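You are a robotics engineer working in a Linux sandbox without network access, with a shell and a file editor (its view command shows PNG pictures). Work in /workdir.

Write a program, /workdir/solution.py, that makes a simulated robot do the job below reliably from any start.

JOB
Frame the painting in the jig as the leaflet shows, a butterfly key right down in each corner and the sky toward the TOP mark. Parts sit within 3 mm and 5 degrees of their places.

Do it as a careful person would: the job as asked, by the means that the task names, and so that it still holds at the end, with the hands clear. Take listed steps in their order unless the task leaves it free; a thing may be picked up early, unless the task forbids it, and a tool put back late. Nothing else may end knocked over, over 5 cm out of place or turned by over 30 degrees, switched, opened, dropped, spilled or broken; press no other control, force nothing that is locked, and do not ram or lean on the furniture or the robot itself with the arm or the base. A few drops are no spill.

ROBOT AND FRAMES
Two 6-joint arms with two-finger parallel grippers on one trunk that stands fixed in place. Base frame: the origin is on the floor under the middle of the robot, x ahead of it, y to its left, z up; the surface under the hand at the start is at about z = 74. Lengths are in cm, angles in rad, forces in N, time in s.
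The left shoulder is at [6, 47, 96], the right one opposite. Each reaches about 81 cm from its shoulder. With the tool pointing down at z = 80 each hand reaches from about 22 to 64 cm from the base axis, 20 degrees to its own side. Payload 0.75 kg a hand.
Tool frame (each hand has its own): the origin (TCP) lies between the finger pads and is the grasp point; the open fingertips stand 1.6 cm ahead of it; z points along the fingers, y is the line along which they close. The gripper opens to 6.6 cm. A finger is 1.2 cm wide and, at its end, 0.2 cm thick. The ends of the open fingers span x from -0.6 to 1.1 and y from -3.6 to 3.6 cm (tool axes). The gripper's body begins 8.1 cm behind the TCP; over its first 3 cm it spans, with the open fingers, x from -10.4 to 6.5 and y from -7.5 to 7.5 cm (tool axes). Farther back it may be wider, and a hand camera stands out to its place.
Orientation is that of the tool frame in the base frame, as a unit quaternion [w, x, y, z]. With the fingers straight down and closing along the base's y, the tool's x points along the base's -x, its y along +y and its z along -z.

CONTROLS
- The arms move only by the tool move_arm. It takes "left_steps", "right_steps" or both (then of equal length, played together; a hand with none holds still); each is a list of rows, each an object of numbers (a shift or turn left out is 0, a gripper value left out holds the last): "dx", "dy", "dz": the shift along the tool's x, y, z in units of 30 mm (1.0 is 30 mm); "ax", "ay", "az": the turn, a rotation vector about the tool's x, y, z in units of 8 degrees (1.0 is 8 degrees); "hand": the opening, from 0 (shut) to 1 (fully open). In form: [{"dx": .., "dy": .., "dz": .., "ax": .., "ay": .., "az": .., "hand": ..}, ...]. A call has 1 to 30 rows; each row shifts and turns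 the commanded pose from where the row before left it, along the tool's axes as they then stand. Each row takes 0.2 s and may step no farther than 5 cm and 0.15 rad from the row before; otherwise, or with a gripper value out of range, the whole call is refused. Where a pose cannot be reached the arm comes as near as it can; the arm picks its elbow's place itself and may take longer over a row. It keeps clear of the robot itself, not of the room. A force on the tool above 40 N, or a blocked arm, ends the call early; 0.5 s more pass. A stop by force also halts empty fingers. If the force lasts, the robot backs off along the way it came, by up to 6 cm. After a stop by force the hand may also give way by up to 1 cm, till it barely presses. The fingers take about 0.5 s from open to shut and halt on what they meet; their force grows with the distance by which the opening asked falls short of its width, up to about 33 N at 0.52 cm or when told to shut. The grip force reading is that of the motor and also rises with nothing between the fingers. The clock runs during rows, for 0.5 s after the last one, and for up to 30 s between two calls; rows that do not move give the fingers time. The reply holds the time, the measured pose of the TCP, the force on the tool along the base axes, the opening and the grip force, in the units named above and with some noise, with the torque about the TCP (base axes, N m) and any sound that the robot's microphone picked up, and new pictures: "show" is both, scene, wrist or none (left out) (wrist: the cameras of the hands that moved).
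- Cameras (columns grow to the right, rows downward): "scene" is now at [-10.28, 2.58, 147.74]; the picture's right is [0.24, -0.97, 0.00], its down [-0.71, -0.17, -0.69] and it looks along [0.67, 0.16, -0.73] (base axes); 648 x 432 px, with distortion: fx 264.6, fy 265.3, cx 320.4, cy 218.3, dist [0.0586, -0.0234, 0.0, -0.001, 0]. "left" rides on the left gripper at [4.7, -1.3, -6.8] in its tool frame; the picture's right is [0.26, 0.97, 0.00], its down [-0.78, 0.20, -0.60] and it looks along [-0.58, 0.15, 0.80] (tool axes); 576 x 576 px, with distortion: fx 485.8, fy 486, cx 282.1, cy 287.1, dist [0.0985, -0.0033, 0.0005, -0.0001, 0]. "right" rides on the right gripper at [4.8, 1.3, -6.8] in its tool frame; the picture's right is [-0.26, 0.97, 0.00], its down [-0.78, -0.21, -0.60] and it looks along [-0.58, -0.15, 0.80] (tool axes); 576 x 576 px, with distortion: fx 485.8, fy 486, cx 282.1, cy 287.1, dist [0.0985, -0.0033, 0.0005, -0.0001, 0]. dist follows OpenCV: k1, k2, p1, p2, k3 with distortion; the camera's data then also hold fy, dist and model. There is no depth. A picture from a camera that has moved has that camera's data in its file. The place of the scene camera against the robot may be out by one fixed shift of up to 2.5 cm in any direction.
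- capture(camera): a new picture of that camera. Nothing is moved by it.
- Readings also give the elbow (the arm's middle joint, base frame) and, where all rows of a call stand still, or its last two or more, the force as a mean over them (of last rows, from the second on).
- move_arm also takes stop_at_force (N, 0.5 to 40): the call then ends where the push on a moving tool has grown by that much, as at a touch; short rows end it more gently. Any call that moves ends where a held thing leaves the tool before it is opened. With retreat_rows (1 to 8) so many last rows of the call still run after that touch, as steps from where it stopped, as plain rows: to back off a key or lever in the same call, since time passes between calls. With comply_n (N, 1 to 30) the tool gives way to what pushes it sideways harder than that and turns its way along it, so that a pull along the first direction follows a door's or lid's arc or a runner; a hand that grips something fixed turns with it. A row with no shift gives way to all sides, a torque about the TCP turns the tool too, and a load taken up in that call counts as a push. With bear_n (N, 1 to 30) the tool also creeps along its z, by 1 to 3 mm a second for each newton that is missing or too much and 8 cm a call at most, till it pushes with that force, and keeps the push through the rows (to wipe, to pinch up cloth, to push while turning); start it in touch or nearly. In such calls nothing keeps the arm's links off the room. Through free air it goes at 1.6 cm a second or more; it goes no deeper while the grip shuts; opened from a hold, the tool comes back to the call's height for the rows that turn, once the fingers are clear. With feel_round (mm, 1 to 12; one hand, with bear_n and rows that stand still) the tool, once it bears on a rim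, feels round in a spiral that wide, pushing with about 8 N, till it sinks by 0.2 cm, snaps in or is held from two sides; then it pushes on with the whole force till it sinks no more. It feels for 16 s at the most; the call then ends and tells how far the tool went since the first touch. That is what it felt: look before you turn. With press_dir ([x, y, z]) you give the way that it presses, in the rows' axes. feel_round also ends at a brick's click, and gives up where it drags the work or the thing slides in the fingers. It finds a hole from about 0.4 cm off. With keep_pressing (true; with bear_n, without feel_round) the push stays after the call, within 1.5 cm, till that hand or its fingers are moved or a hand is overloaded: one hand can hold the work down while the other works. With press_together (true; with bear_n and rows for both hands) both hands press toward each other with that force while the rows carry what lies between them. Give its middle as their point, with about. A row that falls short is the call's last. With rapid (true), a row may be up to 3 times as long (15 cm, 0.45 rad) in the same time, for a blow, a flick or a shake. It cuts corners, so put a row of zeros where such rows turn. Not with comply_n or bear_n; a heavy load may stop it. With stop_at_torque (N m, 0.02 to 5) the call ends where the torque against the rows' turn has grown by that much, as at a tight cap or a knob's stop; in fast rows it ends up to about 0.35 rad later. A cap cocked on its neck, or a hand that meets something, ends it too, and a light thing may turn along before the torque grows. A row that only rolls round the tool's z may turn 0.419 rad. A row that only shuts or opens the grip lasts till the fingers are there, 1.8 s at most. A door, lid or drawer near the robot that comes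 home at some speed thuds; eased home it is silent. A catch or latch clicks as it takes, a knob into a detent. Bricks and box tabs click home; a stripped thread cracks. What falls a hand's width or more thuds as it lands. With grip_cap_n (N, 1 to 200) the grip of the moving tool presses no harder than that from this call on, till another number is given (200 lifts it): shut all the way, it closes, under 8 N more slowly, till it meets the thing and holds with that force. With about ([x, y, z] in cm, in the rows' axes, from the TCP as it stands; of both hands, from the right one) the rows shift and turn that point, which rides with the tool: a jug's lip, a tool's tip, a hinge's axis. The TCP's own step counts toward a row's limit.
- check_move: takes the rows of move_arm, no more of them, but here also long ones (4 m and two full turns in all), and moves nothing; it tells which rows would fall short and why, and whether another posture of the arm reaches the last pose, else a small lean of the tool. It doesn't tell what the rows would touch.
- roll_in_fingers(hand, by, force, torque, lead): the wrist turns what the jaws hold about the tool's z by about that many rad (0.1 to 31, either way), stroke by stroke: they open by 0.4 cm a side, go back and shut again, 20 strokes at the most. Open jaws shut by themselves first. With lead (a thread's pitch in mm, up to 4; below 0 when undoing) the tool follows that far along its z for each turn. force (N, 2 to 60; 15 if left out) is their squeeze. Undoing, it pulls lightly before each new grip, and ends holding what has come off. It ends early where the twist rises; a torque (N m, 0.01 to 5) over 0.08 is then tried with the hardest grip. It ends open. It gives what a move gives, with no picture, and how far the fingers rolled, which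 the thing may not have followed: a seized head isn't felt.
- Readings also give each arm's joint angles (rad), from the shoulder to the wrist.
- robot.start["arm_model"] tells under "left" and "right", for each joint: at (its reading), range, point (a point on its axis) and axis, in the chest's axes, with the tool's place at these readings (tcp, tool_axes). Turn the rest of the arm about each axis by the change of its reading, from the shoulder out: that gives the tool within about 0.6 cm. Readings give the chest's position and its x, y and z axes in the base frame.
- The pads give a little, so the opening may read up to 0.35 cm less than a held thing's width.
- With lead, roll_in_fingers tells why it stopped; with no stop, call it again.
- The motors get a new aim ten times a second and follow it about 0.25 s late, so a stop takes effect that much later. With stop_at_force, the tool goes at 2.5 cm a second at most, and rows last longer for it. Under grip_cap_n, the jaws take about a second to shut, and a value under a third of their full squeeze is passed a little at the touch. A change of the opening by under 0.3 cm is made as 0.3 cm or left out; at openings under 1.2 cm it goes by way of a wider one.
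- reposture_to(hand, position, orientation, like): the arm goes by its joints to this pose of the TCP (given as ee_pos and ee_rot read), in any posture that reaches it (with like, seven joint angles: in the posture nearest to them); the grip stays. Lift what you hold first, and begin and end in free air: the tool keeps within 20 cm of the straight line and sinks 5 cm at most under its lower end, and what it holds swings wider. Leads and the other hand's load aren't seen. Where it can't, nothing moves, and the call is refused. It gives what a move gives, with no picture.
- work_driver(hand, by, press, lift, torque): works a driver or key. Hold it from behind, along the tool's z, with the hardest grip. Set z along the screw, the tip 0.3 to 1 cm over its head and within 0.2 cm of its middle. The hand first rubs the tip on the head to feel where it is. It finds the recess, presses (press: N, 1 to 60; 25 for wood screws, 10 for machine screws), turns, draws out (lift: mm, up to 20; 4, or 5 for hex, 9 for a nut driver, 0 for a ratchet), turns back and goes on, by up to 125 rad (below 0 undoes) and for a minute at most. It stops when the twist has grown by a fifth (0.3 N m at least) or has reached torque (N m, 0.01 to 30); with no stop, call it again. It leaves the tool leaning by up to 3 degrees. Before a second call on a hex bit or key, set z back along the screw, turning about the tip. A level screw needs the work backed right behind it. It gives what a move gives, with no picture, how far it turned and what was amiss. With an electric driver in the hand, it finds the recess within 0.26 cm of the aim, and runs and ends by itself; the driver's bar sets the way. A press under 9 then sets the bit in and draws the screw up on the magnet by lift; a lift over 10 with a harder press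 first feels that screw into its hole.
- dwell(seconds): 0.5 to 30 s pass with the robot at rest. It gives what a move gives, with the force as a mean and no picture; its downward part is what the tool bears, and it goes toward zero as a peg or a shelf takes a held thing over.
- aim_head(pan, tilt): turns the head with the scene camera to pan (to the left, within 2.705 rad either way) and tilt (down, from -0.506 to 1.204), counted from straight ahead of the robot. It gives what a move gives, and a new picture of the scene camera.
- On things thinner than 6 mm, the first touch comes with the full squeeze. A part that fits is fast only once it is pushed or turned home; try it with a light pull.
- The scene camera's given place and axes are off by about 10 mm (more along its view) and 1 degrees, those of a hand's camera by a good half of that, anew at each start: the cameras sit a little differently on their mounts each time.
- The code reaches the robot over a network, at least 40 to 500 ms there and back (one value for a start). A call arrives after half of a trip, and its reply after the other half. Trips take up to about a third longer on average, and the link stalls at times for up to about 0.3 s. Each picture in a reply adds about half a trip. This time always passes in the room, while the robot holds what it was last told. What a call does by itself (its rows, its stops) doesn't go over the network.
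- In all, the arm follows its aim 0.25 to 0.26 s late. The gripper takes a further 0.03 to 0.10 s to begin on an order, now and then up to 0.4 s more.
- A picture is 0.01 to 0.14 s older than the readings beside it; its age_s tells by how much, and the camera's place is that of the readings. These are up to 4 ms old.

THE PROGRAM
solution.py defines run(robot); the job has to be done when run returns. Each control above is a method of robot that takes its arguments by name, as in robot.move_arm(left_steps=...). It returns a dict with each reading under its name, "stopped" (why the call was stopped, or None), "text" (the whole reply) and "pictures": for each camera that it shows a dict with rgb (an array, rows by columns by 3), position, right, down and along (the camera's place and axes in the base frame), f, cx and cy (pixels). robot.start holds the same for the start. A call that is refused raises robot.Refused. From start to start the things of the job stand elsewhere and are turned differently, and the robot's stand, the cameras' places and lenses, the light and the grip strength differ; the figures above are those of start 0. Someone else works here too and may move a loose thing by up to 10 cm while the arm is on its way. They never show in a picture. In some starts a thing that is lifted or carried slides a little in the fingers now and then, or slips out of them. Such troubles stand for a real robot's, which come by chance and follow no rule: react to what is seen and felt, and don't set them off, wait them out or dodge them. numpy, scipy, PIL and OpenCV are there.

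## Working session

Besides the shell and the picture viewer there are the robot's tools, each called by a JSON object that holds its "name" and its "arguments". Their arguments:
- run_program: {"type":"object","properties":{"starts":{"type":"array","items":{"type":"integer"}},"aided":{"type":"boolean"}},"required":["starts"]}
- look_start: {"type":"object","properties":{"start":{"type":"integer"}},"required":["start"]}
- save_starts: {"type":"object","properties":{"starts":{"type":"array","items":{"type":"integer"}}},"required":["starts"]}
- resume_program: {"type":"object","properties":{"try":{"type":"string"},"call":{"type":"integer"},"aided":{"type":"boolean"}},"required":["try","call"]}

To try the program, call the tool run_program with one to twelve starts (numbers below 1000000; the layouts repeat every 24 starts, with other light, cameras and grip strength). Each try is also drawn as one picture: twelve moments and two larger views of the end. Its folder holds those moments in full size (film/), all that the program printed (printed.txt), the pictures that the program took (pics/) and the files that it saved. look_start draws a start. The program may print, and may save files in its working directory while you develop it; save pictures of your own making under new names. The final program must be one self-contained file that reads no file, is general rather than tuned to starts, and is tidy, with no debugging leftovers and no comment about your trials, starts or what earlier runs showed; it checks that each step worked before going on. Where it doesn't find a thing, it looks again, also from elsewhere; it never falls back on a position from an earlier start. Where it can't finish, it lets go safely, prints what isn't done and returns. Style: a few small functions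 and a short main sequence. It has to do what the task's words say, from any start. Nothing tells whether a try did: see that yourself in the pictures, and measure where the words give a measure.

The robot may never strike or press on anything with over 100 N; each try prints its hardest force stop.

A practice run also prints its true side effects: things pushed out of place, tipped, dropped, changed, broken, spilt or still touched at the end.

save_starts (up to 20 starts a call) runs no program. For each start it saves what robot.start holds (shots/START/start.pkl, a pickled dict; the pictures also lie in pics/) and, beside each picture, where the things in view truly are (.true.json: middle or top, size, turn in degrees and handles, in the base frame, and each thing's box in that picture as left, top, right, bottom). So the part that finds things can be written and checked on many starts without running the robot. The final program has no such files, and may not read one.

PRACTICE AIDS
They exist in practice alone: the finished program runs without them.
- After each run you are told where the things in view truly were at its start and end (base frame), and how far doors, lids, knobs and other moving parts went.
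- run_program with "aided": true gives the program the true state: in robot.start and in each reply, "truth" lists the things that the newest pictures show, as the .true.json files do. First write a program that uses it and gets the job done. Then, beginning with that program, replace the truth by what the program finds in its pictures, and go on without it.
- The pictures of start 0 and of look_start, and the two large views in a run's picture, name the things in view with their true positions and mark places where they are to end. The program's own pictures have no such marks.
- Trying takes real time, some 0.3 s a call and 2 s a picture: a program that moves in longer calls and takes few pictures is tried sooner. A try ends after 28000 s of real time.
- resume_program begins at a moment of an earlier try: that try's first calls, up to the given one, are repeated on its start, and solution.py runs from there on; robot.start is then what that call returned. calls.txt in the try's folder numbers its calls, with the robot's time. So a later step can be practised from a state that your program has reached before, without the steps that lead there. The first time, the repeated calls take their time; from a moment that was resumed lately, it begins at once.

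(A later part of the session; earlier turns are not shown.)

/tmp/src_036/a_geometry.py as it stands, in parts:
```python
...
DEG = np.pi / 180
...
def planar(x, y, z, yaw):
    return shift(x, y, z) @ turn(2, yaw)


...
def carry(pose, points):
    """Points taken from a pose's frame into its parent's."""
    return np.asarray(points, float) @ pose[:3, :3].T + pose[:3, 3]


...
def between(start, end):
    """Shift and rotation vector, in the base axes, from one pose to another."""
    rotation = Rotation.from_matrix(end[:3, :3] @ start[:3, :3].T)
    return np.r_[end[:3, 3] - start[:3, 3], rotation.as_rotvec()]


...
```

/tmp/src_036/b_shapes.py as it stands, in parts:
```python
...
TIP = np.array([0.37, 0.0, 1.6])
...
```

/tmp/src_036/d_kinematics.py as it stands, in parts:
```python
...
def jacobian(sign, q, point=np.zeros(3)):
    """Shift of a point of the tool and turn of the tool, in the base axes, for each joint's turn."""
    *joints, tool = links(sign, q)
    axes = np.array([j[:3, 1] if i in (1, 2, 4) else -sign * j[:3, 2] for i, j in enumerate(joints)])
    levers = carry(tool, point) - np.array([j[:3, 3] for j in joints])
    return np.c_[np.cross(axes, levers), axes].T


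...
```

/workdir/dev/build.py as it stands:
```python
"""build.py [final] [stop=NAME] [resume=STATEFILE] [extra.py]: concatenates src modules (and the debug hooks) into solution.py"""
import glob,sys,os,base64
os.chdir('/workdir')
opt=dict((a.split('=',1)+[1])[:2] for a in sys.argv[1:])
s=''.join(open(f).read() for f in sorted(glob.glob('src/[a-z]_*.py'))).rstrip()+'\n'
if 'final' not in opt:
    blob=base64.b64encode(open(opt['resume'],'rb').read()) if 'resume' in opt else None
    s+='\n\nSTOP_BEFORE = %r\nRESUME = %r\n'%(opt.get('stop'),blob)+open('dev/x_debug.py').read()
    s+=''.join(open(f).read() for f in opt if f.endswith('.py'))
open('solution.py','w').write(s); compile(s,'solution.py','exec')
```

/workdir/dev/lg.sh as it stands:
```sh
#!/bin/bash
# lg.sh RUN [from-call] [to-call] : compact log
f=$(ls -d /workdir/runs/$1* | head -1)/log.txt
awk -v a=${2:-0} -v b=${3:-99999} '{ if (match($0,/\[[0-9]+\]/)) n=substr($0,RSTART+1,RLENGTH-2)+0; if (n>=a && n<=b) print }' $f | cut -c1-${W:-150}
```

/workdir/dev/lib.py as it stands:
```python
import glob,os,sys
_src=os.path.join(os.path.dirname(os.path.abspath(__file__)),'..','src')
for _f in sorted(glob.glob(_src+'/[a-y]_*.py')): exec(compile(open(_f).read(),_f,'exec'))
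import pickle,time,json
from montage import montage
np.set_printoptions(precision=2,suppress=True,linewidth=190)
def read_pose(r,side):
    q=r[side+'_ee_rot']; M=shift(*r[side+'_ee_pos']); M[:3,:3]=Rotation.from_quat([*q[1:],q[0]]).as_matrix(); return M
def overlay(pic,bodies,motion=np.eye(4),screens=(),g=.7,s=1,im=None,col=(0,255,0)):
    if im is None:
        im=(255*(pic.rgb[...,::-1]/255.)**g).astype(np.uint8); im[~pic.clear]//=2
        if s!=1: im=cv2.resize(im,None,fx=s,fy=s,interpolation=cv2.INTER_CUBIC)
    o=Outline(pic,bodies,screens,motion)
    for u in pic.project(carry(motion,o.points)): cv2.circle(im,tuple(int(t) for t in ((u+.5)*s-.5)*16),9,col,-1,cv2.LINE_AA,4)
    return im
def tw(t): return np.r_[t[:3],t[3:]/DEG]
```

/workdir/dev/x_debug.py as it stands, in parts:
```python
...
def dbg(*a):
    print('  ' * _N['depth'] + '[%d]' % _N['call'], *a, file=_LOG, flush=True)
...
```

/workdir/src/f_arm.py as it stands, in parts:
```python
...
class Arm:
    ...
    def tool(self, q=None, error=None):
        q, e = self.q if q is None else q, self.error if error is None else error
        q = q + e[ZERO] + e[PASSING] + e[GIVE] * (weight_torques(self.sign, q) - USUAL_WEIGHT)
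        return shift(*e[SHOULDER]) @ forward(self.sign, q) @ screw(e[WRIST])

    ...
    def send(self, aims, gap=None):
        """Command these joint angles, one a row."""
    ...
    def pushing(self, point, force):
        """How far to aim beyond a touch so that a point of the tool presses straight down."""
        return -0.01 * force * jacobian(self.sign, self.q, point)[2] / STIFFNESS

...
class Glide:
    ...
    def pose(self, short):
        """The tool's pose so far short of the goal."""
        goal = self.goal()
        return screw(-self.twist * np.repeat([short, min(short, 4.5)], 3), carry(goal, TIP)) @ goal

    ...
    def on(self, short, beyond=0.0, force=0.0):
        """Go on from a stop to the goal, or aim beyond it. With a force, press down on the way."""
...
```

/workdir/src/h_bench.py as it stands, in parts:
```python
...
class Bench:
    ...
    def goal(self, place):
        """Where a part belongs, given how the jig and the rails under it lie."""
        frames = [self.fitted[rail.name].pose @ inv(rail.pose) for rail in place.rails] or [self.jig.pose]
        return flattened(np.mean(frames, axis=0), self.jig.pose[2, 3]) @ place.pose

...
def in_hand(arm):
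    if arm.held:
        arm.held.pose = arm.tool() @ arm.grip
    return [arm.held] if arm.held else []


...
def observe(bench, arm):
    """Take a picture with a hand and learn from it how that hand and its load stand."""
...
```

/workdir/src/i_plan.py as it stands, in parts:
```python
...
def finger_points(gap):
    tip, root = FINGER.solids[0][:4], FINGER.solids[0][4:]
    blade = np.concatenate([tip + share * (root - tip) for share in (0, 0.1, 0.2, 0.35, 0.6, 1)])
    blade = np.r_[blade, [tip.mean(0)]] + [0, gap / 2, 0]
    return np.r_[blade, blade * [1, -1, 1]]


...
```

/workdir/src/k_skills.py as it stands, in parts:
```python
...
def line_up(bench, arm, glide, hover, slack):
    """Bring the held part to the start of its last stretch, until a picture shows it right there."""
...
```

```bash
cd /workdir; f(){ dev/lg.sh 039_start149 $1 $2 | grep -v "align [R]\|align J pic\|=route\|\] on \|=fingers_to [1-9]" | sed 's/^ *//; s/  */ /g; s/=align //; s/ truth ..//' | cut -c1-100; }; head -12 runs/039_start149/log.txt | grep "align F" ; f 229 264 | grep -v "=to"; echo; f 314 317;  python3 dev/t_tip.py 039 | cut -c1-110 | tail -22
```

```text
[9] =align FF pic9 s0.75 n611 d[0.41 0.18 0.23] r[-0.2 -0.  -0.2]
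[14] =align FF pic14 s0.78 n628 d[-0.15 -0.04  0.11] r[-0.3 -0.1 -0.2]
[229] =fingers_to 0.00 -> 2.11
[230] put top right key (52.76 -12.24 75.80 y43.4 t0.0)
[231] K pic231 s0.74 n183 d[-0.04 0.02 -0.02] r[-0.7 0. 0.7]
[231] JRRRR pic231 s0.71 n249 d[ 0.03 -0.06 0.01] r[-0.3 0.1 0. ]
[233] K pic233 s0.78 n187 d[-0.04 0.02 -0.05] r[-0.9 -0.1 0.2]
[233] JRRRR pic233 s0.59 n1138 d[0.1 0.07 0.02] r[ 0.4 -0.2 0.1]
[235] K pic235 s0.80 n187 d[-0.04 0.02 -0.06] r[-0.9 -0.3 0.3]
[235] JRRRR pic235 s0.57 n955 d[ 0.03 -0.02 0. ] r[0.1 0. 0. ]
[241] K pic241 s0.83 n185 d[-0.04 0.02 -0.05] r[-1. 0.1 0.4]
[241] JRRRR pic241 s0.54 n865 d[ 0.01 -0.04 0.09] r[-0.7 0.3 0.1]
[241] =line_up (52.83 -12.18 77.11 y43.8 t0.7)
[242] =on r 0.0 off [-0.01 0.05 0.36] [-0. 0. -0.1] F[-6. -7. 5.]
[243] K pic243 s0.79 n187 d[-0.04 -0.01 -0.02] r[-2.4 -0. 0.3]
[243] JRRRR pic243 s0.53 n792 d[-0. 0.02 0.06] r[-0.3 0.4 0. ]
[246] K pic246 s0.80 n187 d[-0.04 -0. -0.02] r[-2.3 -0. 0.3]
[246] JRRRR pic246 s0.59 n804 d[ 0.03 -0.05 0.06] r[0. 0.2 0. ]
[249] K pic249 s0.80 n188 d[-0.04 -0.01 -0.02] r[-2.4 -0. 0.4]
[249] JRRRR pic249 s0.60 n824 d[ 0. -0.01 0.03] r[0.3 0.1 0. ]
[252] K pic252 s0.80 n187 d[-0.04 -0. -0.02] r[-2.3 -0.1 0.3]
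[252] JRRRR pic252 s0.59 n862 d[ 0.01 -0.04 0.03] r[0.2 0.1 0.1]
[255] K pic255 s0.80 n188 d[-0.04 -0. -0.02] r[-2.3 -0.2 0.3]
[255] JRRRR pic255 s0.59 n891 d[0.01 0. 0.06] r[0.1 0.2 0.1]
[258] K pic258 s0.82 n184 d[-0.04 -0. -0.02] r[-2.2 -0.2 0.3]
[258] JRRRR pic258 s0.60 n870 d[-0.02 -0.04 0. ] r[-0. 0. 0.1]
[258] =line_up (52.84 -12.18 77.33 y43.6 t0.2)
[260] =fingers_to 0.00 -> 2.11
[261] K pic261 s0.25 n183 d[-0.03 0.03 0.01] r[ 0.4 -0.2 -1.9]
[261] K pic261 s0.35 n162 d[-0.07 0.04 -0.1 ] r[ 9.6 9.1 -1.1]
[261] K pic261 s0.35 n161 d[-0.04 0.06 -0.09] r[10.6 8.4 -1.6]
[261] JRRRR pic261 s0.57 n798 d[ 0.03 -0.02 0. ] r[ 0.3 -0.1 0. ]
[264] K pic264 s0.25 n182 d[-0.04 0.02 0.01] r[ 0.5 0.2 -2.6]
[264] K pic264 s0.30 n168 d[-0.11 0.03 -0.07] r[ 9.9 10.5 -4.6]
[264] K pic264 s0.63 n183 d[ 0.17 -0.2 0.23] r[-34.8 -32.8 -3.2]
[264] JRRRR pic264 s0.59 n857 d[-0. -0.01 -0.01] r[ 0.2 -0. 0.1]
[264] TROUBLE the key sits so that the hand has no room to put it down
[264] #### fill top right key t=548 real=614

[315] =fingers_to 0.00 -> 2.11
[316] put top right key (52.71 -12.17 75.80 y43.5 t0.0)
[317] K pic317 s0.65 n185 d[-0.13 0.02 -0.24] r[-0.4 -2.5 -0.6]
[317] JRRRR pic317 s0.00 n0 d[0. 0. 0.] r[0. 0. 0.]
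[317] TROUBLE the right hand cannot reach there
[317] #### fill top right key t=656 real=722
039_167  356 on w1.1 t-40 tl tip 77.07->77.05 depth 1.01->1.07 s0.64 let(75.99) P77.42 
039_149  717 on w1.1 t-10 bl tip 77.03->77.05 depth 0.44->0.41 s0.71 let(76.62) P77.31 
039_162  223 on w1.1 t 20 tr tip 76.99->77.09 depth 0.76->0.68 s0.71 let(76.35) P77.34 
039_167  266 on w1.1 t 28 tr tip 77.03->77.09 depth 0.72->0.72 s0.74 let(76.35) P77.23 
039_152  510 on w1.1 t 20 bl tip 77.02->77.09 depth 0.74->0.71 s0.64 let(76.35) P77.37 
039_153  373 on w2.2 t-10 br tip 76.93->77.10 depth 0.52->0.59 s0.71 let(76.35) P77.34 
039_147  274 on w1.1 t 20 tr tip 77.05->77.13 depth 0.74->0.72 s0.67 let(76.38) P77.45 
039_149  559 on w2.2 t-10 br tip 77.27->77.22 depth 0.63->1.18 s0.37 again
039_149  581 on w2.2 t-10 br tip 77.31->77.23 depth 0.62->1.35 s0.32 again
039_149  243 on w2.2 t-10 tr tip 77.40->77.34 depth 0.60->0.62 s0.79 again
039_153  359 on w2.2 t-10 br tip 77.52->77.44 depth 0.61->0.59 s0.75 again
039_149  261 fi w2.2 t-10 tr tip 77.41->77.44 depth 0.61->0.69 s0.35 ! the key sits so that the
039_162  319 fi w1.1 t 28 tl tip 77.52->77.50 depth 0.72->0.71 s0.63 again
039_149  541 on w2.2 t-10 br tip 77.55->77.51 depth 0.63->0.67 s0.75 again
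039_153  365 fi w2.2 t-10 br tip 77.52->77.53 depth 0.60->0.67 s0.75 again
039_149  590 fi w2.2 t-10 br tip 77.61->77.56 depth 0.61->1.50 s0.36 ! the key does not go in
039_147  257 fi w1.1 t 20 tr tip 77.66->77.67 depth 0.75->0.73 s0.66 again
039_162  297 on w1.1 t 28 tl tip 77.64->77.67 depth 0.72->0.67 s0.62 again
039_149  576 fi w2.2 t-10 br tip 77.76->77.69 depth 0.61->1.69 s0.38 again
039_149  552 fi w2.2 t-10 br tip 77.77->77.72 depth 0.62->1.47 s0.31 again
039_149  654 on w2.2 t-18 br tip 77.67->77.80 depth 1.03->0.96 s0.77 again
039_147  251 on w1.1 t 20 tr tip 77.75->77.81 depth 0.75->0.72 s0.68 again
```

```bash
cd /workdir; cat dev/x_keytest.py; grep -n -B6 -A12 feel_round runs/030_start41/solution.py | sed -n 1,45p; grep -h "feel\|felt\|spiral" runs/02[2-9]_*/log.txt runs/030*/log.txt | sed 's/^ *//' | cut -c1-220 | head -12
```

```text
def check_grip(arm, picture):
    if not hasattr(arm.held, 'taken'): arm.held.taken = arm.grip.copy()
    held = Body(arm.held.shape, arm.tool() @ arm.held.taken)
    pinch = arm.tool() @ shift(TIP[0], 0, 1.2)
    modes = wobble(pinch, [0.1, 0.06, 0.06], np.array([1, 2, 1]) * DEG)
    fit = align([(picture, [held], [])], modes)
    arm.grip = inv(arm.tool()) @ fit.motion @ held.pose

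def _report(bench, arm, place, tag):
    before = arm.tool(); saved = (arm.error.copy(), arm.doubt.copy())
    observe(bench, arm)
    rel = inv(bench.goal(place)) @ in_hand(arm)[0].pose
    tr = [(t['name'][:3], t['centre'], t['yaw'], t['tilt']) for t in (_ST.get('truth') or []) if t['name'] == 'butterfly key' and t['centre'][2] > 75.5]
    dbg('REPORT', tag, 'rel', rel[:3, 3], (Rotation.from_matrix(rel[:3, :3]).as_rotvec() / DEG).round(1), 'flex', carry(arm.tool(), TIP) - carry(before, TIP), 'F', arm.force.round(0), tr)
    return saved

def put(bench, arm, place):
    first, last = np.array(place.way)
    observe(bench, arm)
    bias = np.zeros(3)
    glide = Glide(arm, lambda: bench.goal(place) @ shift(*last + bias) @ inv(arm.grip), bench.goal(place)[:3, :3] @ (last - first))
    hover, corners = norm(last - first), np.concatenate(arm.held.shape.solids)
    travel(bench, arm, arm.joints(glide.pose(hover + 3.3)))
    observe(bench, arm)
    glide.to(hover + 1.2)
    observe(bench, arm)
    for mode, ox, oy in TRIALS:
        bias[:2] = ox, oy
        for attempt in range(6):
            glide.to(hover)
            if glide.miss(hover)[0] < 0.1: observe(bench, arm)
            if glide.miss(hover)[0] < 0.06 + 0.01 * attempt: break
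        _report(bench, arm, place, 'hover %s %.2f %.2f' % (mode, ox, oy))
        if mode == 'a':
            glide.on(hover)
        elif mode == 'b':
            glide.on(hover, -0.5)
            rest, push = arm.aim, -0.01 * 16 * jacobian(arm.sign, arm.q, carry(arm.grip, [0, 0, 0]))[2] / STIFFNESS
            arm.send([rest + share * push for share in (0.15, 0.3, 0.45, 0.6, 0.8, 1, 1, 1)])
        else:
            glide.on(hover, -0.6)
            down = forward(arm.sign, arm.aim)[:3, :3].T @ arm.tool()[:3, :3] @ forward(arm.sign, arm.q)[:3, :3].T @ [0, 0, -1]
            down = arm.tool()[:3, :3].T @ [0, 0, -1]
            t0 = _ST['reply']['clock']
            reply = arm.robot.move_arm(**{arm.side + '_steps': [{}] * 3}, bear_n=12, feel_round=3, press_dir=down.tolist(), show='none')
            arm.read(reply); dbg('FEEL', reply['clock'] - t0, reply['stopped'], reply['text'][:600].replace('\n', '|'))
        saved = _report(bench, arm, place, 'down')
        arm.error, arm.doubt = saved
        if mode == 'c':
            reply = arm.robot.move_arm(**{arm.side + '_steps': [dict(zip(('dx', 'dy', 'dz'), (-down / 3).tolist()))] * 4}, show='none')
            arm.read(reply); arm.regain()
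        else:
            arm.slide(glide.pose(hover + 1))
    raise SystemExit

def run(robot):
    _ST['t0'] = time.time(); r = _Robot(robot)
    try: _run(r)
    except SystemExit: pass
    except Exception: traceback.print_exc(file=sys.stdout); traceback.print_exc(file=_LOG)
    import zlib; open('fits.pkz', 'wb').write(zlib.compress(pickle.dumps((_FITS, _PICS))))

TRIALS = [('a', 0, 0), ('b', 0, 0), ('c', 0, 0), ('b', 0.12, 0), ('b', -0.12, 0), ('b', 0, 0.12), ('b', 0, -0.12), ('c', 0.2, 0), ('c', -0.2, 0), ('c', 0, 0.2), ('c', 0, -0.2)]
773-        lowest = carry(self.tool(), point)[2]
774-        self.send([rest + share * push for share in (0.6, 0.2, 0, 0)])
775-        return lowest
776-
777-    def feel_down(self):
778-        """Let the robot feel round for the hole under the held part."""
779:        self.read(self.robot.move_arm(**{self.side + "_steps": [{}] * 3}, bear_n=12, feel_round=3,
780-                                      press_dir=(-self.tool()[2, :3]).tolist(), show="none"))
781-        self.regain()
782-
783-    def fingers_to(self, gap):
784-        self.send([self.aim] * 4, gap)
785-
786-    def capture(self):
787-        return Picture(self.robot.capture(camera=self.side)["pictures"][self.side])
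788-
789-    def look(self):
790-        """A picture from this hand."""
791-        picture = self.capture()
[378] feel_down 
[421] feel_down 
[461] feel_down 
[506] feel_down 
[405] feel_down 
[294] feel_down 
[325] feel_down 
[344] feel_down 
```

```bash
cd /workdir; cat > dev/x_wiggle.py <<'E'

_lower_key = lower_key
def _tipz(bench, arm, place):
    observe(bench, arm)
    return carry(arm.tool(), finger_points(arm.gap))[:, 2].min() - (bench.goal(place)[2, 3] + 1.2)

def lower_key(bench, arm, glide, hover, place):
    bias = np.zeros(3); last = np.array(place.way[1])
    glide.goal = lambda: bench.goal(place) @ planar(bias[0], bias[1], last[2], bias[2] * DEG) @ inv(arm.grip)
    k = 0
    for b in [(0, 0, 0), (0, .12, 0), (0, -.12, 0), (.12, 0, 0), (-.12, 0, 0), (0, 0, 3), (0, 0, -3)] * 2:
        bias[:] = b
        line_up(bench, arm, glide, hover, place.slack)
        glide.on(hover, force=15)
        out = '%s %s tip %.2f depth %.2f' % (place.name, b, _tipz(bench, arm, place), carry(arm.tool(), finger_points(arm.gap))[:, 2].min() - in_hand(arm)[0].pose[2, 3])
        if float(out.split('tip ')[1][:4]) > 0.2:
            k += 1
            for mode in ('WH', 'HW')[k % 2]:
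                rest = arm.aim
                if mode == 'H':
                    push = arm.pushing(TIP, 25)
                    arm.send([rest + s * push for s in (0.2, 0.4, 0.6, 0.8, 1, 1, 1, 0.6, 0.2, 0)])
                else:
                    push = arm.pushing(TIP, 11); J = jacobian(arm.sign, arm.q, TIP)
                    a = np.arange(18) * np.pi / 3
                    tw = np.c_[0.3 * np.cos(a), 0.3 * np.sin(a), 0 * a, 0 * a, 0 * a, 3 * DEG * np.sin(2 * a / 3)]
                    arm.send([rest + 0.4 * push, rest + 0.8 * push, *(rest + push + np.linalg.solve(J, tw.T).T), rest + push, rest + 0.5 * push, rest])
                z = _tipz(bench, arm, place); out += ' %s %.2f' % (mode, z)
                if z < 0.2: break
        dbg('RESULT', out, 'pitch', (between(arm.taken, arm.grip)[3:] / DEG).round())
    bias[:] = 0
    return _lower_key(bench, arm, glide, hover, place)
E
ls runs/039_start149/state*; python3 dev/build.py resume=runs/039_start149/state_209.pkz stop=barn dev/x_wiggle.py
```

```text
runs/039_start149/state_104.pkz
runs/039_start149/state_155.pkz
runs/039_start149/state_209.pkz
runs/039_start149/state_27.pkz
runs/039_start149/state_413.pkz
runs/039_start149/state_502.pkz
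runs/039_start149/state_664.pkz
runs/039_start149/state_676.pkz
runs/039_start149/state_729.pkz
runs/039_start149/state_755.pkz
runs/039_start149/state_79.pkz
```

{"name": "resume_program", "arguments": {"try": "039_start149", "call": 209}}

```text
start 149: the program ran to its end; ended at 5352 s after 2387 calls; force stops 0; side effects: none; picture: runs/040_start149/film.png
truly, at the start (base frame, cm): walnut rail middle [35.1, 14.7, 74.9], turned -5.0 degrees; butterfly key middle [50.4, -19.1, 74.8], turned 33.0 degrees; walnut rail middle [39.3, 22.0, 74.9], turned -179.0 degrees; butterfly key middle [53.4, -27.8, 74.8], turned -8.0 degrees; walnut rail middle [39.2, 34.7, 74.9], turned 154.0 degrees; butterfly key middle [52.9, -38.0, 74.8], turned 24.0 degrees; walnut rail middle [55.9, 23.6, 74.9], turned 98.0 degrees; butterfly key middle [57.6, -41.0, 74.8], turned -20.0 degrees; barn panel middle [41.9, -33.7, 75.0], turned 177.0 degrees; spruce panel middle [37.4, -19.7, 75.0], turned 103.0 degrees; floor slat middle [35.7, 44.3, 74.7], turned -1.0 degrees; floor slat middle [35.7, 50.9, 74.7], turned 1.0 degrees; carrier end middle [51.0, 50.5, 81.5], turned -180.0 degrees
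truly, at the end (base frame, cm): walnut rail middle [52.2, -2.1, 76.1], turned 90.0 degrees; butterfly key middle [52.9, -9.7, 76.6], turned 45.0 degrees; walnut rail middle [38.2, -2.0, 76.1], turned -90.0 degrees; butterfly key middle [53.4, -27.8, 74.8], turned -8.0 degrees; walnut rail middle [45.3, -9.0, 76.1], turned 0.0 degrees; butterfly key middle [52.9, 5.5, 76.6], turned -45.0 degrees; walnut rail middle [45.3, 4.9, 76.1], turned 180.0 degrees; butterfly key middle [37.7, -9.6, 76.6], turned 135.0 degrees; barn panel middle [41.9, -33.7, 75.0], turned 177.0 degrees; spruce panel middle [37.4, -19.7, 75.0], turned 103.0 degrees; floor slat middle [35.7, 50.9, 74.7], turned 1.0 degrees; floor slat middle [35.7, 44.3, 74.7], turned -1.0 degrees; floor slat middle [35.7, 57.5, 74.7], turned 0.0 degrees; bit holder middle [31.7, 65.5, 74.8], turned 0.0 degrees; frame leaflet middle [71.6, -11.6, 87.3], turned -89.0 degrees; handle key middle [33.1, 74.2, 77.3], turned 0.0 degrees
truly, parts that move: third grey pliers jaw turns from 0 (shut) to 28 (open) degrees: 27.3 at the start, 27.3 to 27.3 on the way, 27.3 at the end
At the top right key: something is in the way of the key
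At the top right key: the right hand cannot reach there
At the top right key: the key sits so that the hand has no room to put it down
At the top right key: the right hand cannot reach there
At the top right key: the right hand cannot reach there
At the right rail: the right rail does not sit right
At the top right key: the right hand cannot reach there
At the top left key: the key is not where it was put
At the top left key: the key is not where it was put
Traceback (most recent call last):
  File "solution.py", line 2417, in run
    try: _run(r)
         ~~~~^^^
  File "solution.py", line 2302, in run
    fill_next(bench)
    ~~~~~~~~~^^^^^^^
  File "solution.py", line 2408, in fill_next
    if time.time() - _ST['t0'] > 4000: raise SystemError('debug time-out')
                                       ^^^^^^^^^^^^^^^^^^^^^^^^^^^^^^^^^^^
SystemError: debug time-out
```

```bash
cd /workdir; grep "RESULT\|TROUBLE\|\] pick .* key" runs/040_start149/log.txt | sed 's/^ *//; s/RESULT //; s/ key//; s/top /t/; s/bottom /b/; s/(.*t0.0) tilt/tilt/; s/  */ /g' | cut -c1-100
```

```text
[217] pick right tilt -10 x -0.0 w 2.2 h 0.8
[251] tright (0, 0, 0) tip 0.53 depth 0.70 H -0.07 pitch [0. 0. 0.]
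[261] tright (0, 0.12, 0) tip -0.05 depth -0.01 pitch [ 1. -0. 0.]
[271] tright (0, -0.12, 0) tip -0.11 depth -0.01 pitch [ 1. -0. 0.]
[276] tright (0.12, 0, 0) tip -0.08 depth -0.02 pitch [ 1. -0. 0.]
[297] tright (-0.12, 0, 0) tip -0.08 depth -0.02 pitch [ 1. -0. 0.]
[314] tright (0, 0, 3) tip -0.07 depth -0.01 pitch [ 0. -0. -0.]
[336] tright (0, 0, -3) tip -0.06 depth -0.03 pitch [-0. -0. -1.]
[348] tright (0, 0, 0) tip -0.11 depth -0.01 pitch [ 1. -0. -0.]
[362] tright (0, 0.12, 0) tip -0.05 depth -0.02 pitch [ 0. -0. -0.]
[376] tright (0, -0.12, 0) tip -0.07 depth -0.02 pitch [ 0. -0. -0.]
[392] tright (0.12, 0, 0) tip -0.03 depth 0.06 pitch [ 0. 1. -1.]
[399] tright (-0.12, 0, 0) tip -0.02 depth 0.06 pitch [ 1. 1. -0.]
[404] tright (0, 0, 3) tip -0.02 depth 0.06 pitch [ 0. 1. -1.]
[427] TROUBLE something is in the way of the
[466] pick right tilt -10 x -0.0 w 2.2 h 0.8
[508] tright (0, 0, 0) tip 0.29 depth 0.41 H -0.04 pitch [-0. 9. -0.]
[518] TROUBLE the right hand cannot reach there
[542] pick right tilt -10 x 0.0 w 2.2 h 0.8
[575] tright (0, 0, 0) tip -0.07 depth 0.63 pitch [-1. 0. -0.]
[584] tright (0, 0.12, 0) tip -0.10 depth 0.75 pitch [-2. 2. -1.]
[608] tright (0, -0.12, 0) tip 0.06 depth 0.78 pitch [-2. 1. -1.]
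[620] tright (0.12, 0, 0) tip -0.11 depth 0.74 pitch [-1. 2. -1.]
[629] tright (-0.12, 0, 0) tip -0.03 depth 0.76 pitch [-2. 2. -1.]
[641] tright (0, 0, 3) tip -0.13 depth 0.73 pitch [-2. 2. -1.]
[667] tright (0, 0, -3) tip -0.06 depth 0.83 pitch [-2. 2. -1.]
[681] tright (0, 0, 0) tip -0.06 depth 0.82 pitch [-2. 2. -1.]
[701] tright (0, 0.12, 0) tip 0.55 depth 0.63 H -0.03 pitch [0. 0. 0.]
[723] tright (0, -0.12, 0) tip -0.06 depth 0.60 pitch [-1. -0. -0.]
[728] tright (0.12, 0, 0) tip 0.17 depth 0.57 pitch [-3. 1. 0.]
[756] tright (-0.12, 0, 0) tip 0.36 depth 0.48 W 0.27 H -0.05 pitch [0. 0. 0.]
[756] TROUBLE the sits so that the hand has no room to put it down
[781] pick right tilt -10 x -0.0 w 2.2 h 0.8
[809] tright (0, 0, 0) tip -0.06 depth 0.69 pitch [-2. 2. -1.]
[821] tright (0, 0.12, 0) tip -0.05 depth 0.69 pitch [-2. 1. -1.]
[831] tright (0, -0.12, 0) tip -0.04 depth 0.61 pitch [-0. 4. 0.]
[850] tright (0.12, 0, 0) tip -0.07 depth 0.66 pitch [-0. 5. -0.]
[862] tright (-0.12, 0, 0) tip -0.06 depth 0.80 pitch [0. 3. 0.]
[893] tright (0, 0, 3) tip -0.07 depth 0.65 pitch [-0. 5. -0.]
[914] tright (0, 0, -3) tip -0.06 depth 0.66 pitch [-0. 5. -0.]
[930] tright (0, 0, 0) tip -0.05 depth 0.77 pitch [2. 4. 1.]
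[947] tright (0, 0.12, 0) tip -0.06 depth 0.75 pitch [2. 4. 1.]
[947] TROUBLE the right hand cannot reach there
[984] pick right tilt -18 x 0.0 w 2.2 h 0.9
[1029] tright (0, 0, 0) tip 0.38 depth 0.53 H -0.06 pitch [0. 0. 0.]
[1034] TROUBLE the right hand cannot reach there
[1061] TROUBLE the right rail does not sit right
[1103] pick right tilt -10 x -0.0 w 2.2 h 0.8
[1142] tright (0, 0, 0) tip -0.05 depth 0.67 pitch [-1. 0. -0.]
[1154] tright (0, 0.12, 0) tip -0.06 depth 0.67 pitch [-1. 1. -0.]
[1172] tright (0, -0.12, 0) tip 0.42 depth 0.55 H -0.12 pitch [0. 0. 0.]
[1186] tright (0.12, 0, 0) tip -0.07 depth 0.13 pitch [-0. 0. -0.]
[1199] tright (-0.12, 0, 0) tip 0.03 depth 0.11 pitch [-0. 0. -0.]
[1223] tright (0, 0, 3) tip -0.08 depth 0.11 pitch [-0. 0. -0.]
[1246] tright (0, 0, -3) tip -0.02 depth 0.08 pitch [ 1. 1. -0.]
[1251] tright (0, 0, 0) tip -0.00 depth 0.09 pitch [ 0. 1. -0.]
[1256] tright (0, 0.12, 0) tip -0.12 depth 0.07 pitch [ 0. 1. -0.]
[1256] TROUBLE the right hand cannot reach there
[1281] pick right tilt -18 x -0.0 w 2.2 h 0.9
[1319] tright (0, 0, 0) tip -0.02 depth 0.69 pitch [-2. -0. -1.]
[1335] tright (0, 0.12, 0) tip -0.02 depth 0.74 pitch [ 1. -2. 0.]
[1359] tright (0, -0.12, 0) tip 0.66 depth 0.74 H -0.03 pitch [0. 0. 0.]
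[1370] tright (0.12, 0, 0) tip -0.05 depth 0.07 pitch [-1. 2. 0.]
[1380] tright (-0.12, 0, 0) tip -0.08 depth 0.04 pitch [-1. 3. 0.]
[1399] tright (0, 0, 3) tip -0.13 depth 0.05 pitch [-1. 2. 0.]
[1422] tright (0, 0, -3) tip -0.05 depth 0.05 pitch [-1. 3. -0.]
[1433] tright (0, 0, 0) tip -0.10 depth 0.02 pitch [-1. 3. -0.]
[1450] tright (0, 0.12, 0) tip -0.12 depth 0.05 pitch [-0. 3. -0.]
[1466] tright (0, -0.12, 0) tip -0.12 depth 0.03 pitch [-1. 3. -0.]
[1481] tright (0.12, 0, 0) tip -0.15 depth 0.03 pitch [-1. 3. -0.]
[1493] tright (-0.12, 0, 0) tip -0.12 depth 0.01 pitch [-1. 3. -0.]
[1522] tright (0, 0, 3) tip -0.11 depth 0.03 pitch [-0. 3. -0.]
[1536] tright (0, 0, -3) tip -0.12 depth 0.02 pitch [-1. 3. -0.]
[1574] pick right tilt -10 x 0.0 w 2.2 h 0.6
[1607] pick left tilt 20 x -0.2 w 1.1 h 0.9
[1635] tleft (0, 0, 0) tip -0.03 depth 0.28 pitch [0. 0. 0.]
[1665] tleft (0, 0.12, 0) tip 0.18 depth 0.26 pitch [ 0. -7. -2.]
[1677] tleft (0, -0.12, 0) tip 0.27 depth 0.25 H -0.00 pitch [-1. 0. 1.]
[1684] tleft (0.12, 0, 0) tip -0.01 depth -0.01 pitch [-1. 0. 1.]
[1695] tleft (-0.12, 0, 0) tip -0.06 depth -0.03 pitch [-0. 0. 0.]
[1706] tleft (0, 0, 3) tip -0.04 depth -0.02 pitch [-0. -0. 0.]
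[1723] tleft (0, 0, -3) tip 0.03 depth 0.07 pitch [-0. -1. 0.]
[1728] tleft (0, 0, 0) tip -0.11 depth 0.07 pitch [-0. -1. 0.]
[1742] tleft (0, 0.12, 0) tip 0.02 depth 0.01 pitch [ 0. 0. -1.]
[1750] tleft (0, -0.12, 0) tip -0.03 depth -0.00 pitch [ 0. -0. -0.]
[1770] tleft (0.12, 0, 0) tip -0.11 depth 0.00 pitch [ 0. -0. -0.]
[1788] tleft (-0.12, 0, 0) tip -0.05 depth 0.00 pitch [-0. -0. -0.]
[1793] tleft (0, 0, 3) tip -0.06 depth 0.01 pitch [-0. -0. -0.]
[1809] tleft (0, 0, -3) tip -0.06 depth 0.02 pitch [-0. -2. -0.]
[1850] pick left (56.84 -0.90 75.04 y75.7 t4.1) tilt -35 x -0.0 w 2.2 h 0.8
[1880] pick left tilt -24 x -0.0 w 2.2 h 0.7
[1912] pick left tilt 20 x -0.2 w 1.1 h 0.9
[1940] tleft (0, 0, 0) tip -0.06 depth 0.59 pitch [-0. 0. 0.]
[1959] tleft (0, 0.12, 0) tip -0.07 depth 0.54 pitch [-1. 0. 0.]
[1964] tleft (0, -0.12, 0) tip -0.07 depth 0.38 pitch [0. 0. 0.]
[1976] tleft (0.12, 0, 0) tip -0.12 depth 0.42 pitch [-0. -0. 0.]
[1996] tleft (-0.12, 0, 0) tip 0.30 depth 0.33 H -0.07 pitch [0. 0. 0.]
[2003] tleft (0, 0, 3) tip -0.14 depth -0.05 pitch [0. 1. 0.]
[2016] tleft (0, 0, -3) tip -0.03 depth -0.04 pitch [0. 0. 0.]
[2031] tleft (0, 0, 0) tip -0.06 depth -0.05 pitch [-0. 0. -0.]
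[2041] tleft (0, 0.12, 0) tip -0.07 depth -0.05 pitch [ 0. 0. -0.]
[2051] tleft (0, -0.12, 0) tip -0.07 depth -0.04 pitch [ 0. -0. -0.]
[2065] tleft (0.12, 0, 0) tip -0.06 depth -0.04 pitch [ 0. -0. -0.]
[2073] tleft (-0.12, 0, 0) tip -0.07 depth -0.04 pitch [ 0. -0. -0.]
[2088] tleft (0, 0, 3) tip -0.07 depth -0.04 pitch [ 0. -0. 0.]
[2093] tleft (0, 0, -3) tip -0.02 depth -0.05 pitch [0. 0. 0.]
[2134] pick left (53.29 2.97 77.07 y126.9 t41.2) tilt 20 x 0.0 w 2.2 h 1.0
[2158] pick left tilt 20 x -0.2 w 1.1 h 0.9
[2197] tleft (0, 0, 0) tip -0.17 depth 0.54 pitch [-2. 0. 2.]
[2221] tleft (0, 0.12, 0) tip -0.08 depth 0.56 pitch [-0. -2. 1.]
[2240] tleft (0, -0.12, 0) tip 0.43 depth 0.53 H -0.13 pitch [0. 0. 0.]
[2253] tleft (0.12, 0, 0) tip -0.17 depth -0.05 pitch [ 0. 0. -0.]
[2271] tleft (-0.12, 0, 0) tip -0.10 depth -0.05 pitch [ 1. -0. -1.]
[2284] tleft (0, 0, 3) tip -0.08 depth -0.04 pitch [ 1. -0. -1.]
[2296] tleft (0, 0, -3) tip -0.08 depth -0.04 pitch [ 1. -0. -1.]
[2311] tleft (0, 0, 0) tip -0.07 depth -0.05 pitch [ 1. -1. -1.]
[2319] tleft (0, 0.12, 0) tip -0.08 depth -0.04 pitch [ 1. -1. -1.]
[2332] tleft (0, -0.12, 0) tip -0.06 depth -0.05 pitch [ 1. -1. -1.]
[2339] tleft (0.12, 0, 0) tip -0.07 depth -0.05 pitch [ 1. -1. -1.]
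[2347] tleft (-0.12, 0, 0) tip -0.06 depth -0.06 pitch [ 2. -1. -1.]
[2355] tleft (0, 0, 3) tip -0.07 depth -0.03 pitch [ 2. -3. -1.]
[2362] tleft (0, 0, -3) tip -0.09 depth -0.02 pitch [ 1. -4. -1.]
[2399] pick right tilt -10 x -0.0 w 2.2 h 0.8
[2437] bright (0, 0, 0) tip -0.14 depth 0.76 pitch [-1. 1. -1.]
[2449] bright (0, 0.12, 0) tip 0.50 depth 0.59 H -0.09 pitch [0. 0. 0.]
[2457] bright (0, -0.12, 0) tip -0.11 depth 0.02 pitch [ 0. -0. 0.]
[2474] bright (0.12, 0, 0) tip -0.13 depth 0.02 pitch [ 0. -0. 0.]
[2485] bright (-0.12, 0, 0) tip -0.14 depth 0.02 pitch [ 0. -0. 0.]
[2493] bright (0, 0, 3) tip -0.11 depth 0.02 pitch [ 0. -0. 0.]
[2500] bright (0, 0, -3) tip -0.13 depth 0.02 pitch [ 0. -0. 0.]
[2508] bright (0, 0, 0) tip -0.12 depth 0.02 pitch [ 0. -0. 0.]
[2518] bright (0, 0.12, 0) tip -0.13 depth 0.01 pitch [ 0. -0. 0.]
[2528] bright (0, -0.12, 0) tip -0.13 depth 0.01 pitch [ 0. -0. 0.]
[2546] bright (0.12, 0, 0) tip -0.12 depth 0.01 pitch [ 0. -0. 0.]
[2556] bright (-0.12, 0, 0) tip -0.15 depth 0.01 pitch [ 0. -0. 0.]
[2563] bright (0, 0, 3) tip -0.11 depth 0.01 pitch [ 0. -0. 0.]
[2573] bright (0, 0, -3) tip -0.18 depth 0.02 pitch [ 0. -0. 0.]
```

```bash
cd /workdir; ls; ls src dev | head -100; wc -l src/*
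```

```text
__pycache__
dev
pics
runs
shots
solution.py
src
start0
dev:
base.py
build.py
cam.py
crop.py
ed.py
ends.py
fing.py
fing2.py
heel.pkl
jig.pkl
jigs.pkl
keysum.py
kin.py
lg.sh
lib.py
m.png
m1.png
m2.png
meas.py
montage.py
rail.pkl
show.py
src_v1
src_v2
st.py
t_116.py
t_134.py
t_138.py
t_143.py
t_b.py
t_bare.py
t_block.py
t_cls.py
t_col.py
t_depth.py
t_fail.py
t_fall.py
t_fall2.py
t_far.py
t_feas.py
t_feas2.py
t_feas3.py
t_fine.py
t_fine2.py
t_fine3.py
t_fine4.py
t_fine5.py
t_fine6.py
t_fine7.py
t_gap.py
t_grip.py
t_grip2.py
t_halves.py
t_heel.py
t_heel2.py
t_ident.py
t_ident2.py
t_ins.py
t_jig.py
t_keys.py
t_keyscore.py
t_keyshape.py
t_kin.py
t_ks2.py
t_leaf.py
t_leaf2.py
t_map.py
t_mount.py
t_n0.py
t_obst.py
t_one.py
t_plan.py
t_reach.py
t_scores.py
t_sd.py
t_short.py
t_slips.py
t_spot.py
t_spot2.py
t_step.py
t_tip.py
t_tmp.py
t_top.py
t_why.py
tru.py
v.sh
views.pkl
x_debug.py
x_drop.py
x_fine.py
x_griptest.py
x_ident.py
x_keytest.py
x_short.py
x_survey.py
x_wiggle.py

src:
a_geometry.py
    80 src/a_geometry.py
   169 src/b_shapes.py
   221 src/c_vision.py
    66 src/d_kinematics.py
    93 src/e_finding.py
   294 src/f_arm.py
    70 src/g_maps.py
   341 src/h_bench.py
   313 src/i_plan.py
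   254 src/j_search.py
   307 src/k_skills.py
   100 src/z_main.py
  2308 total
```

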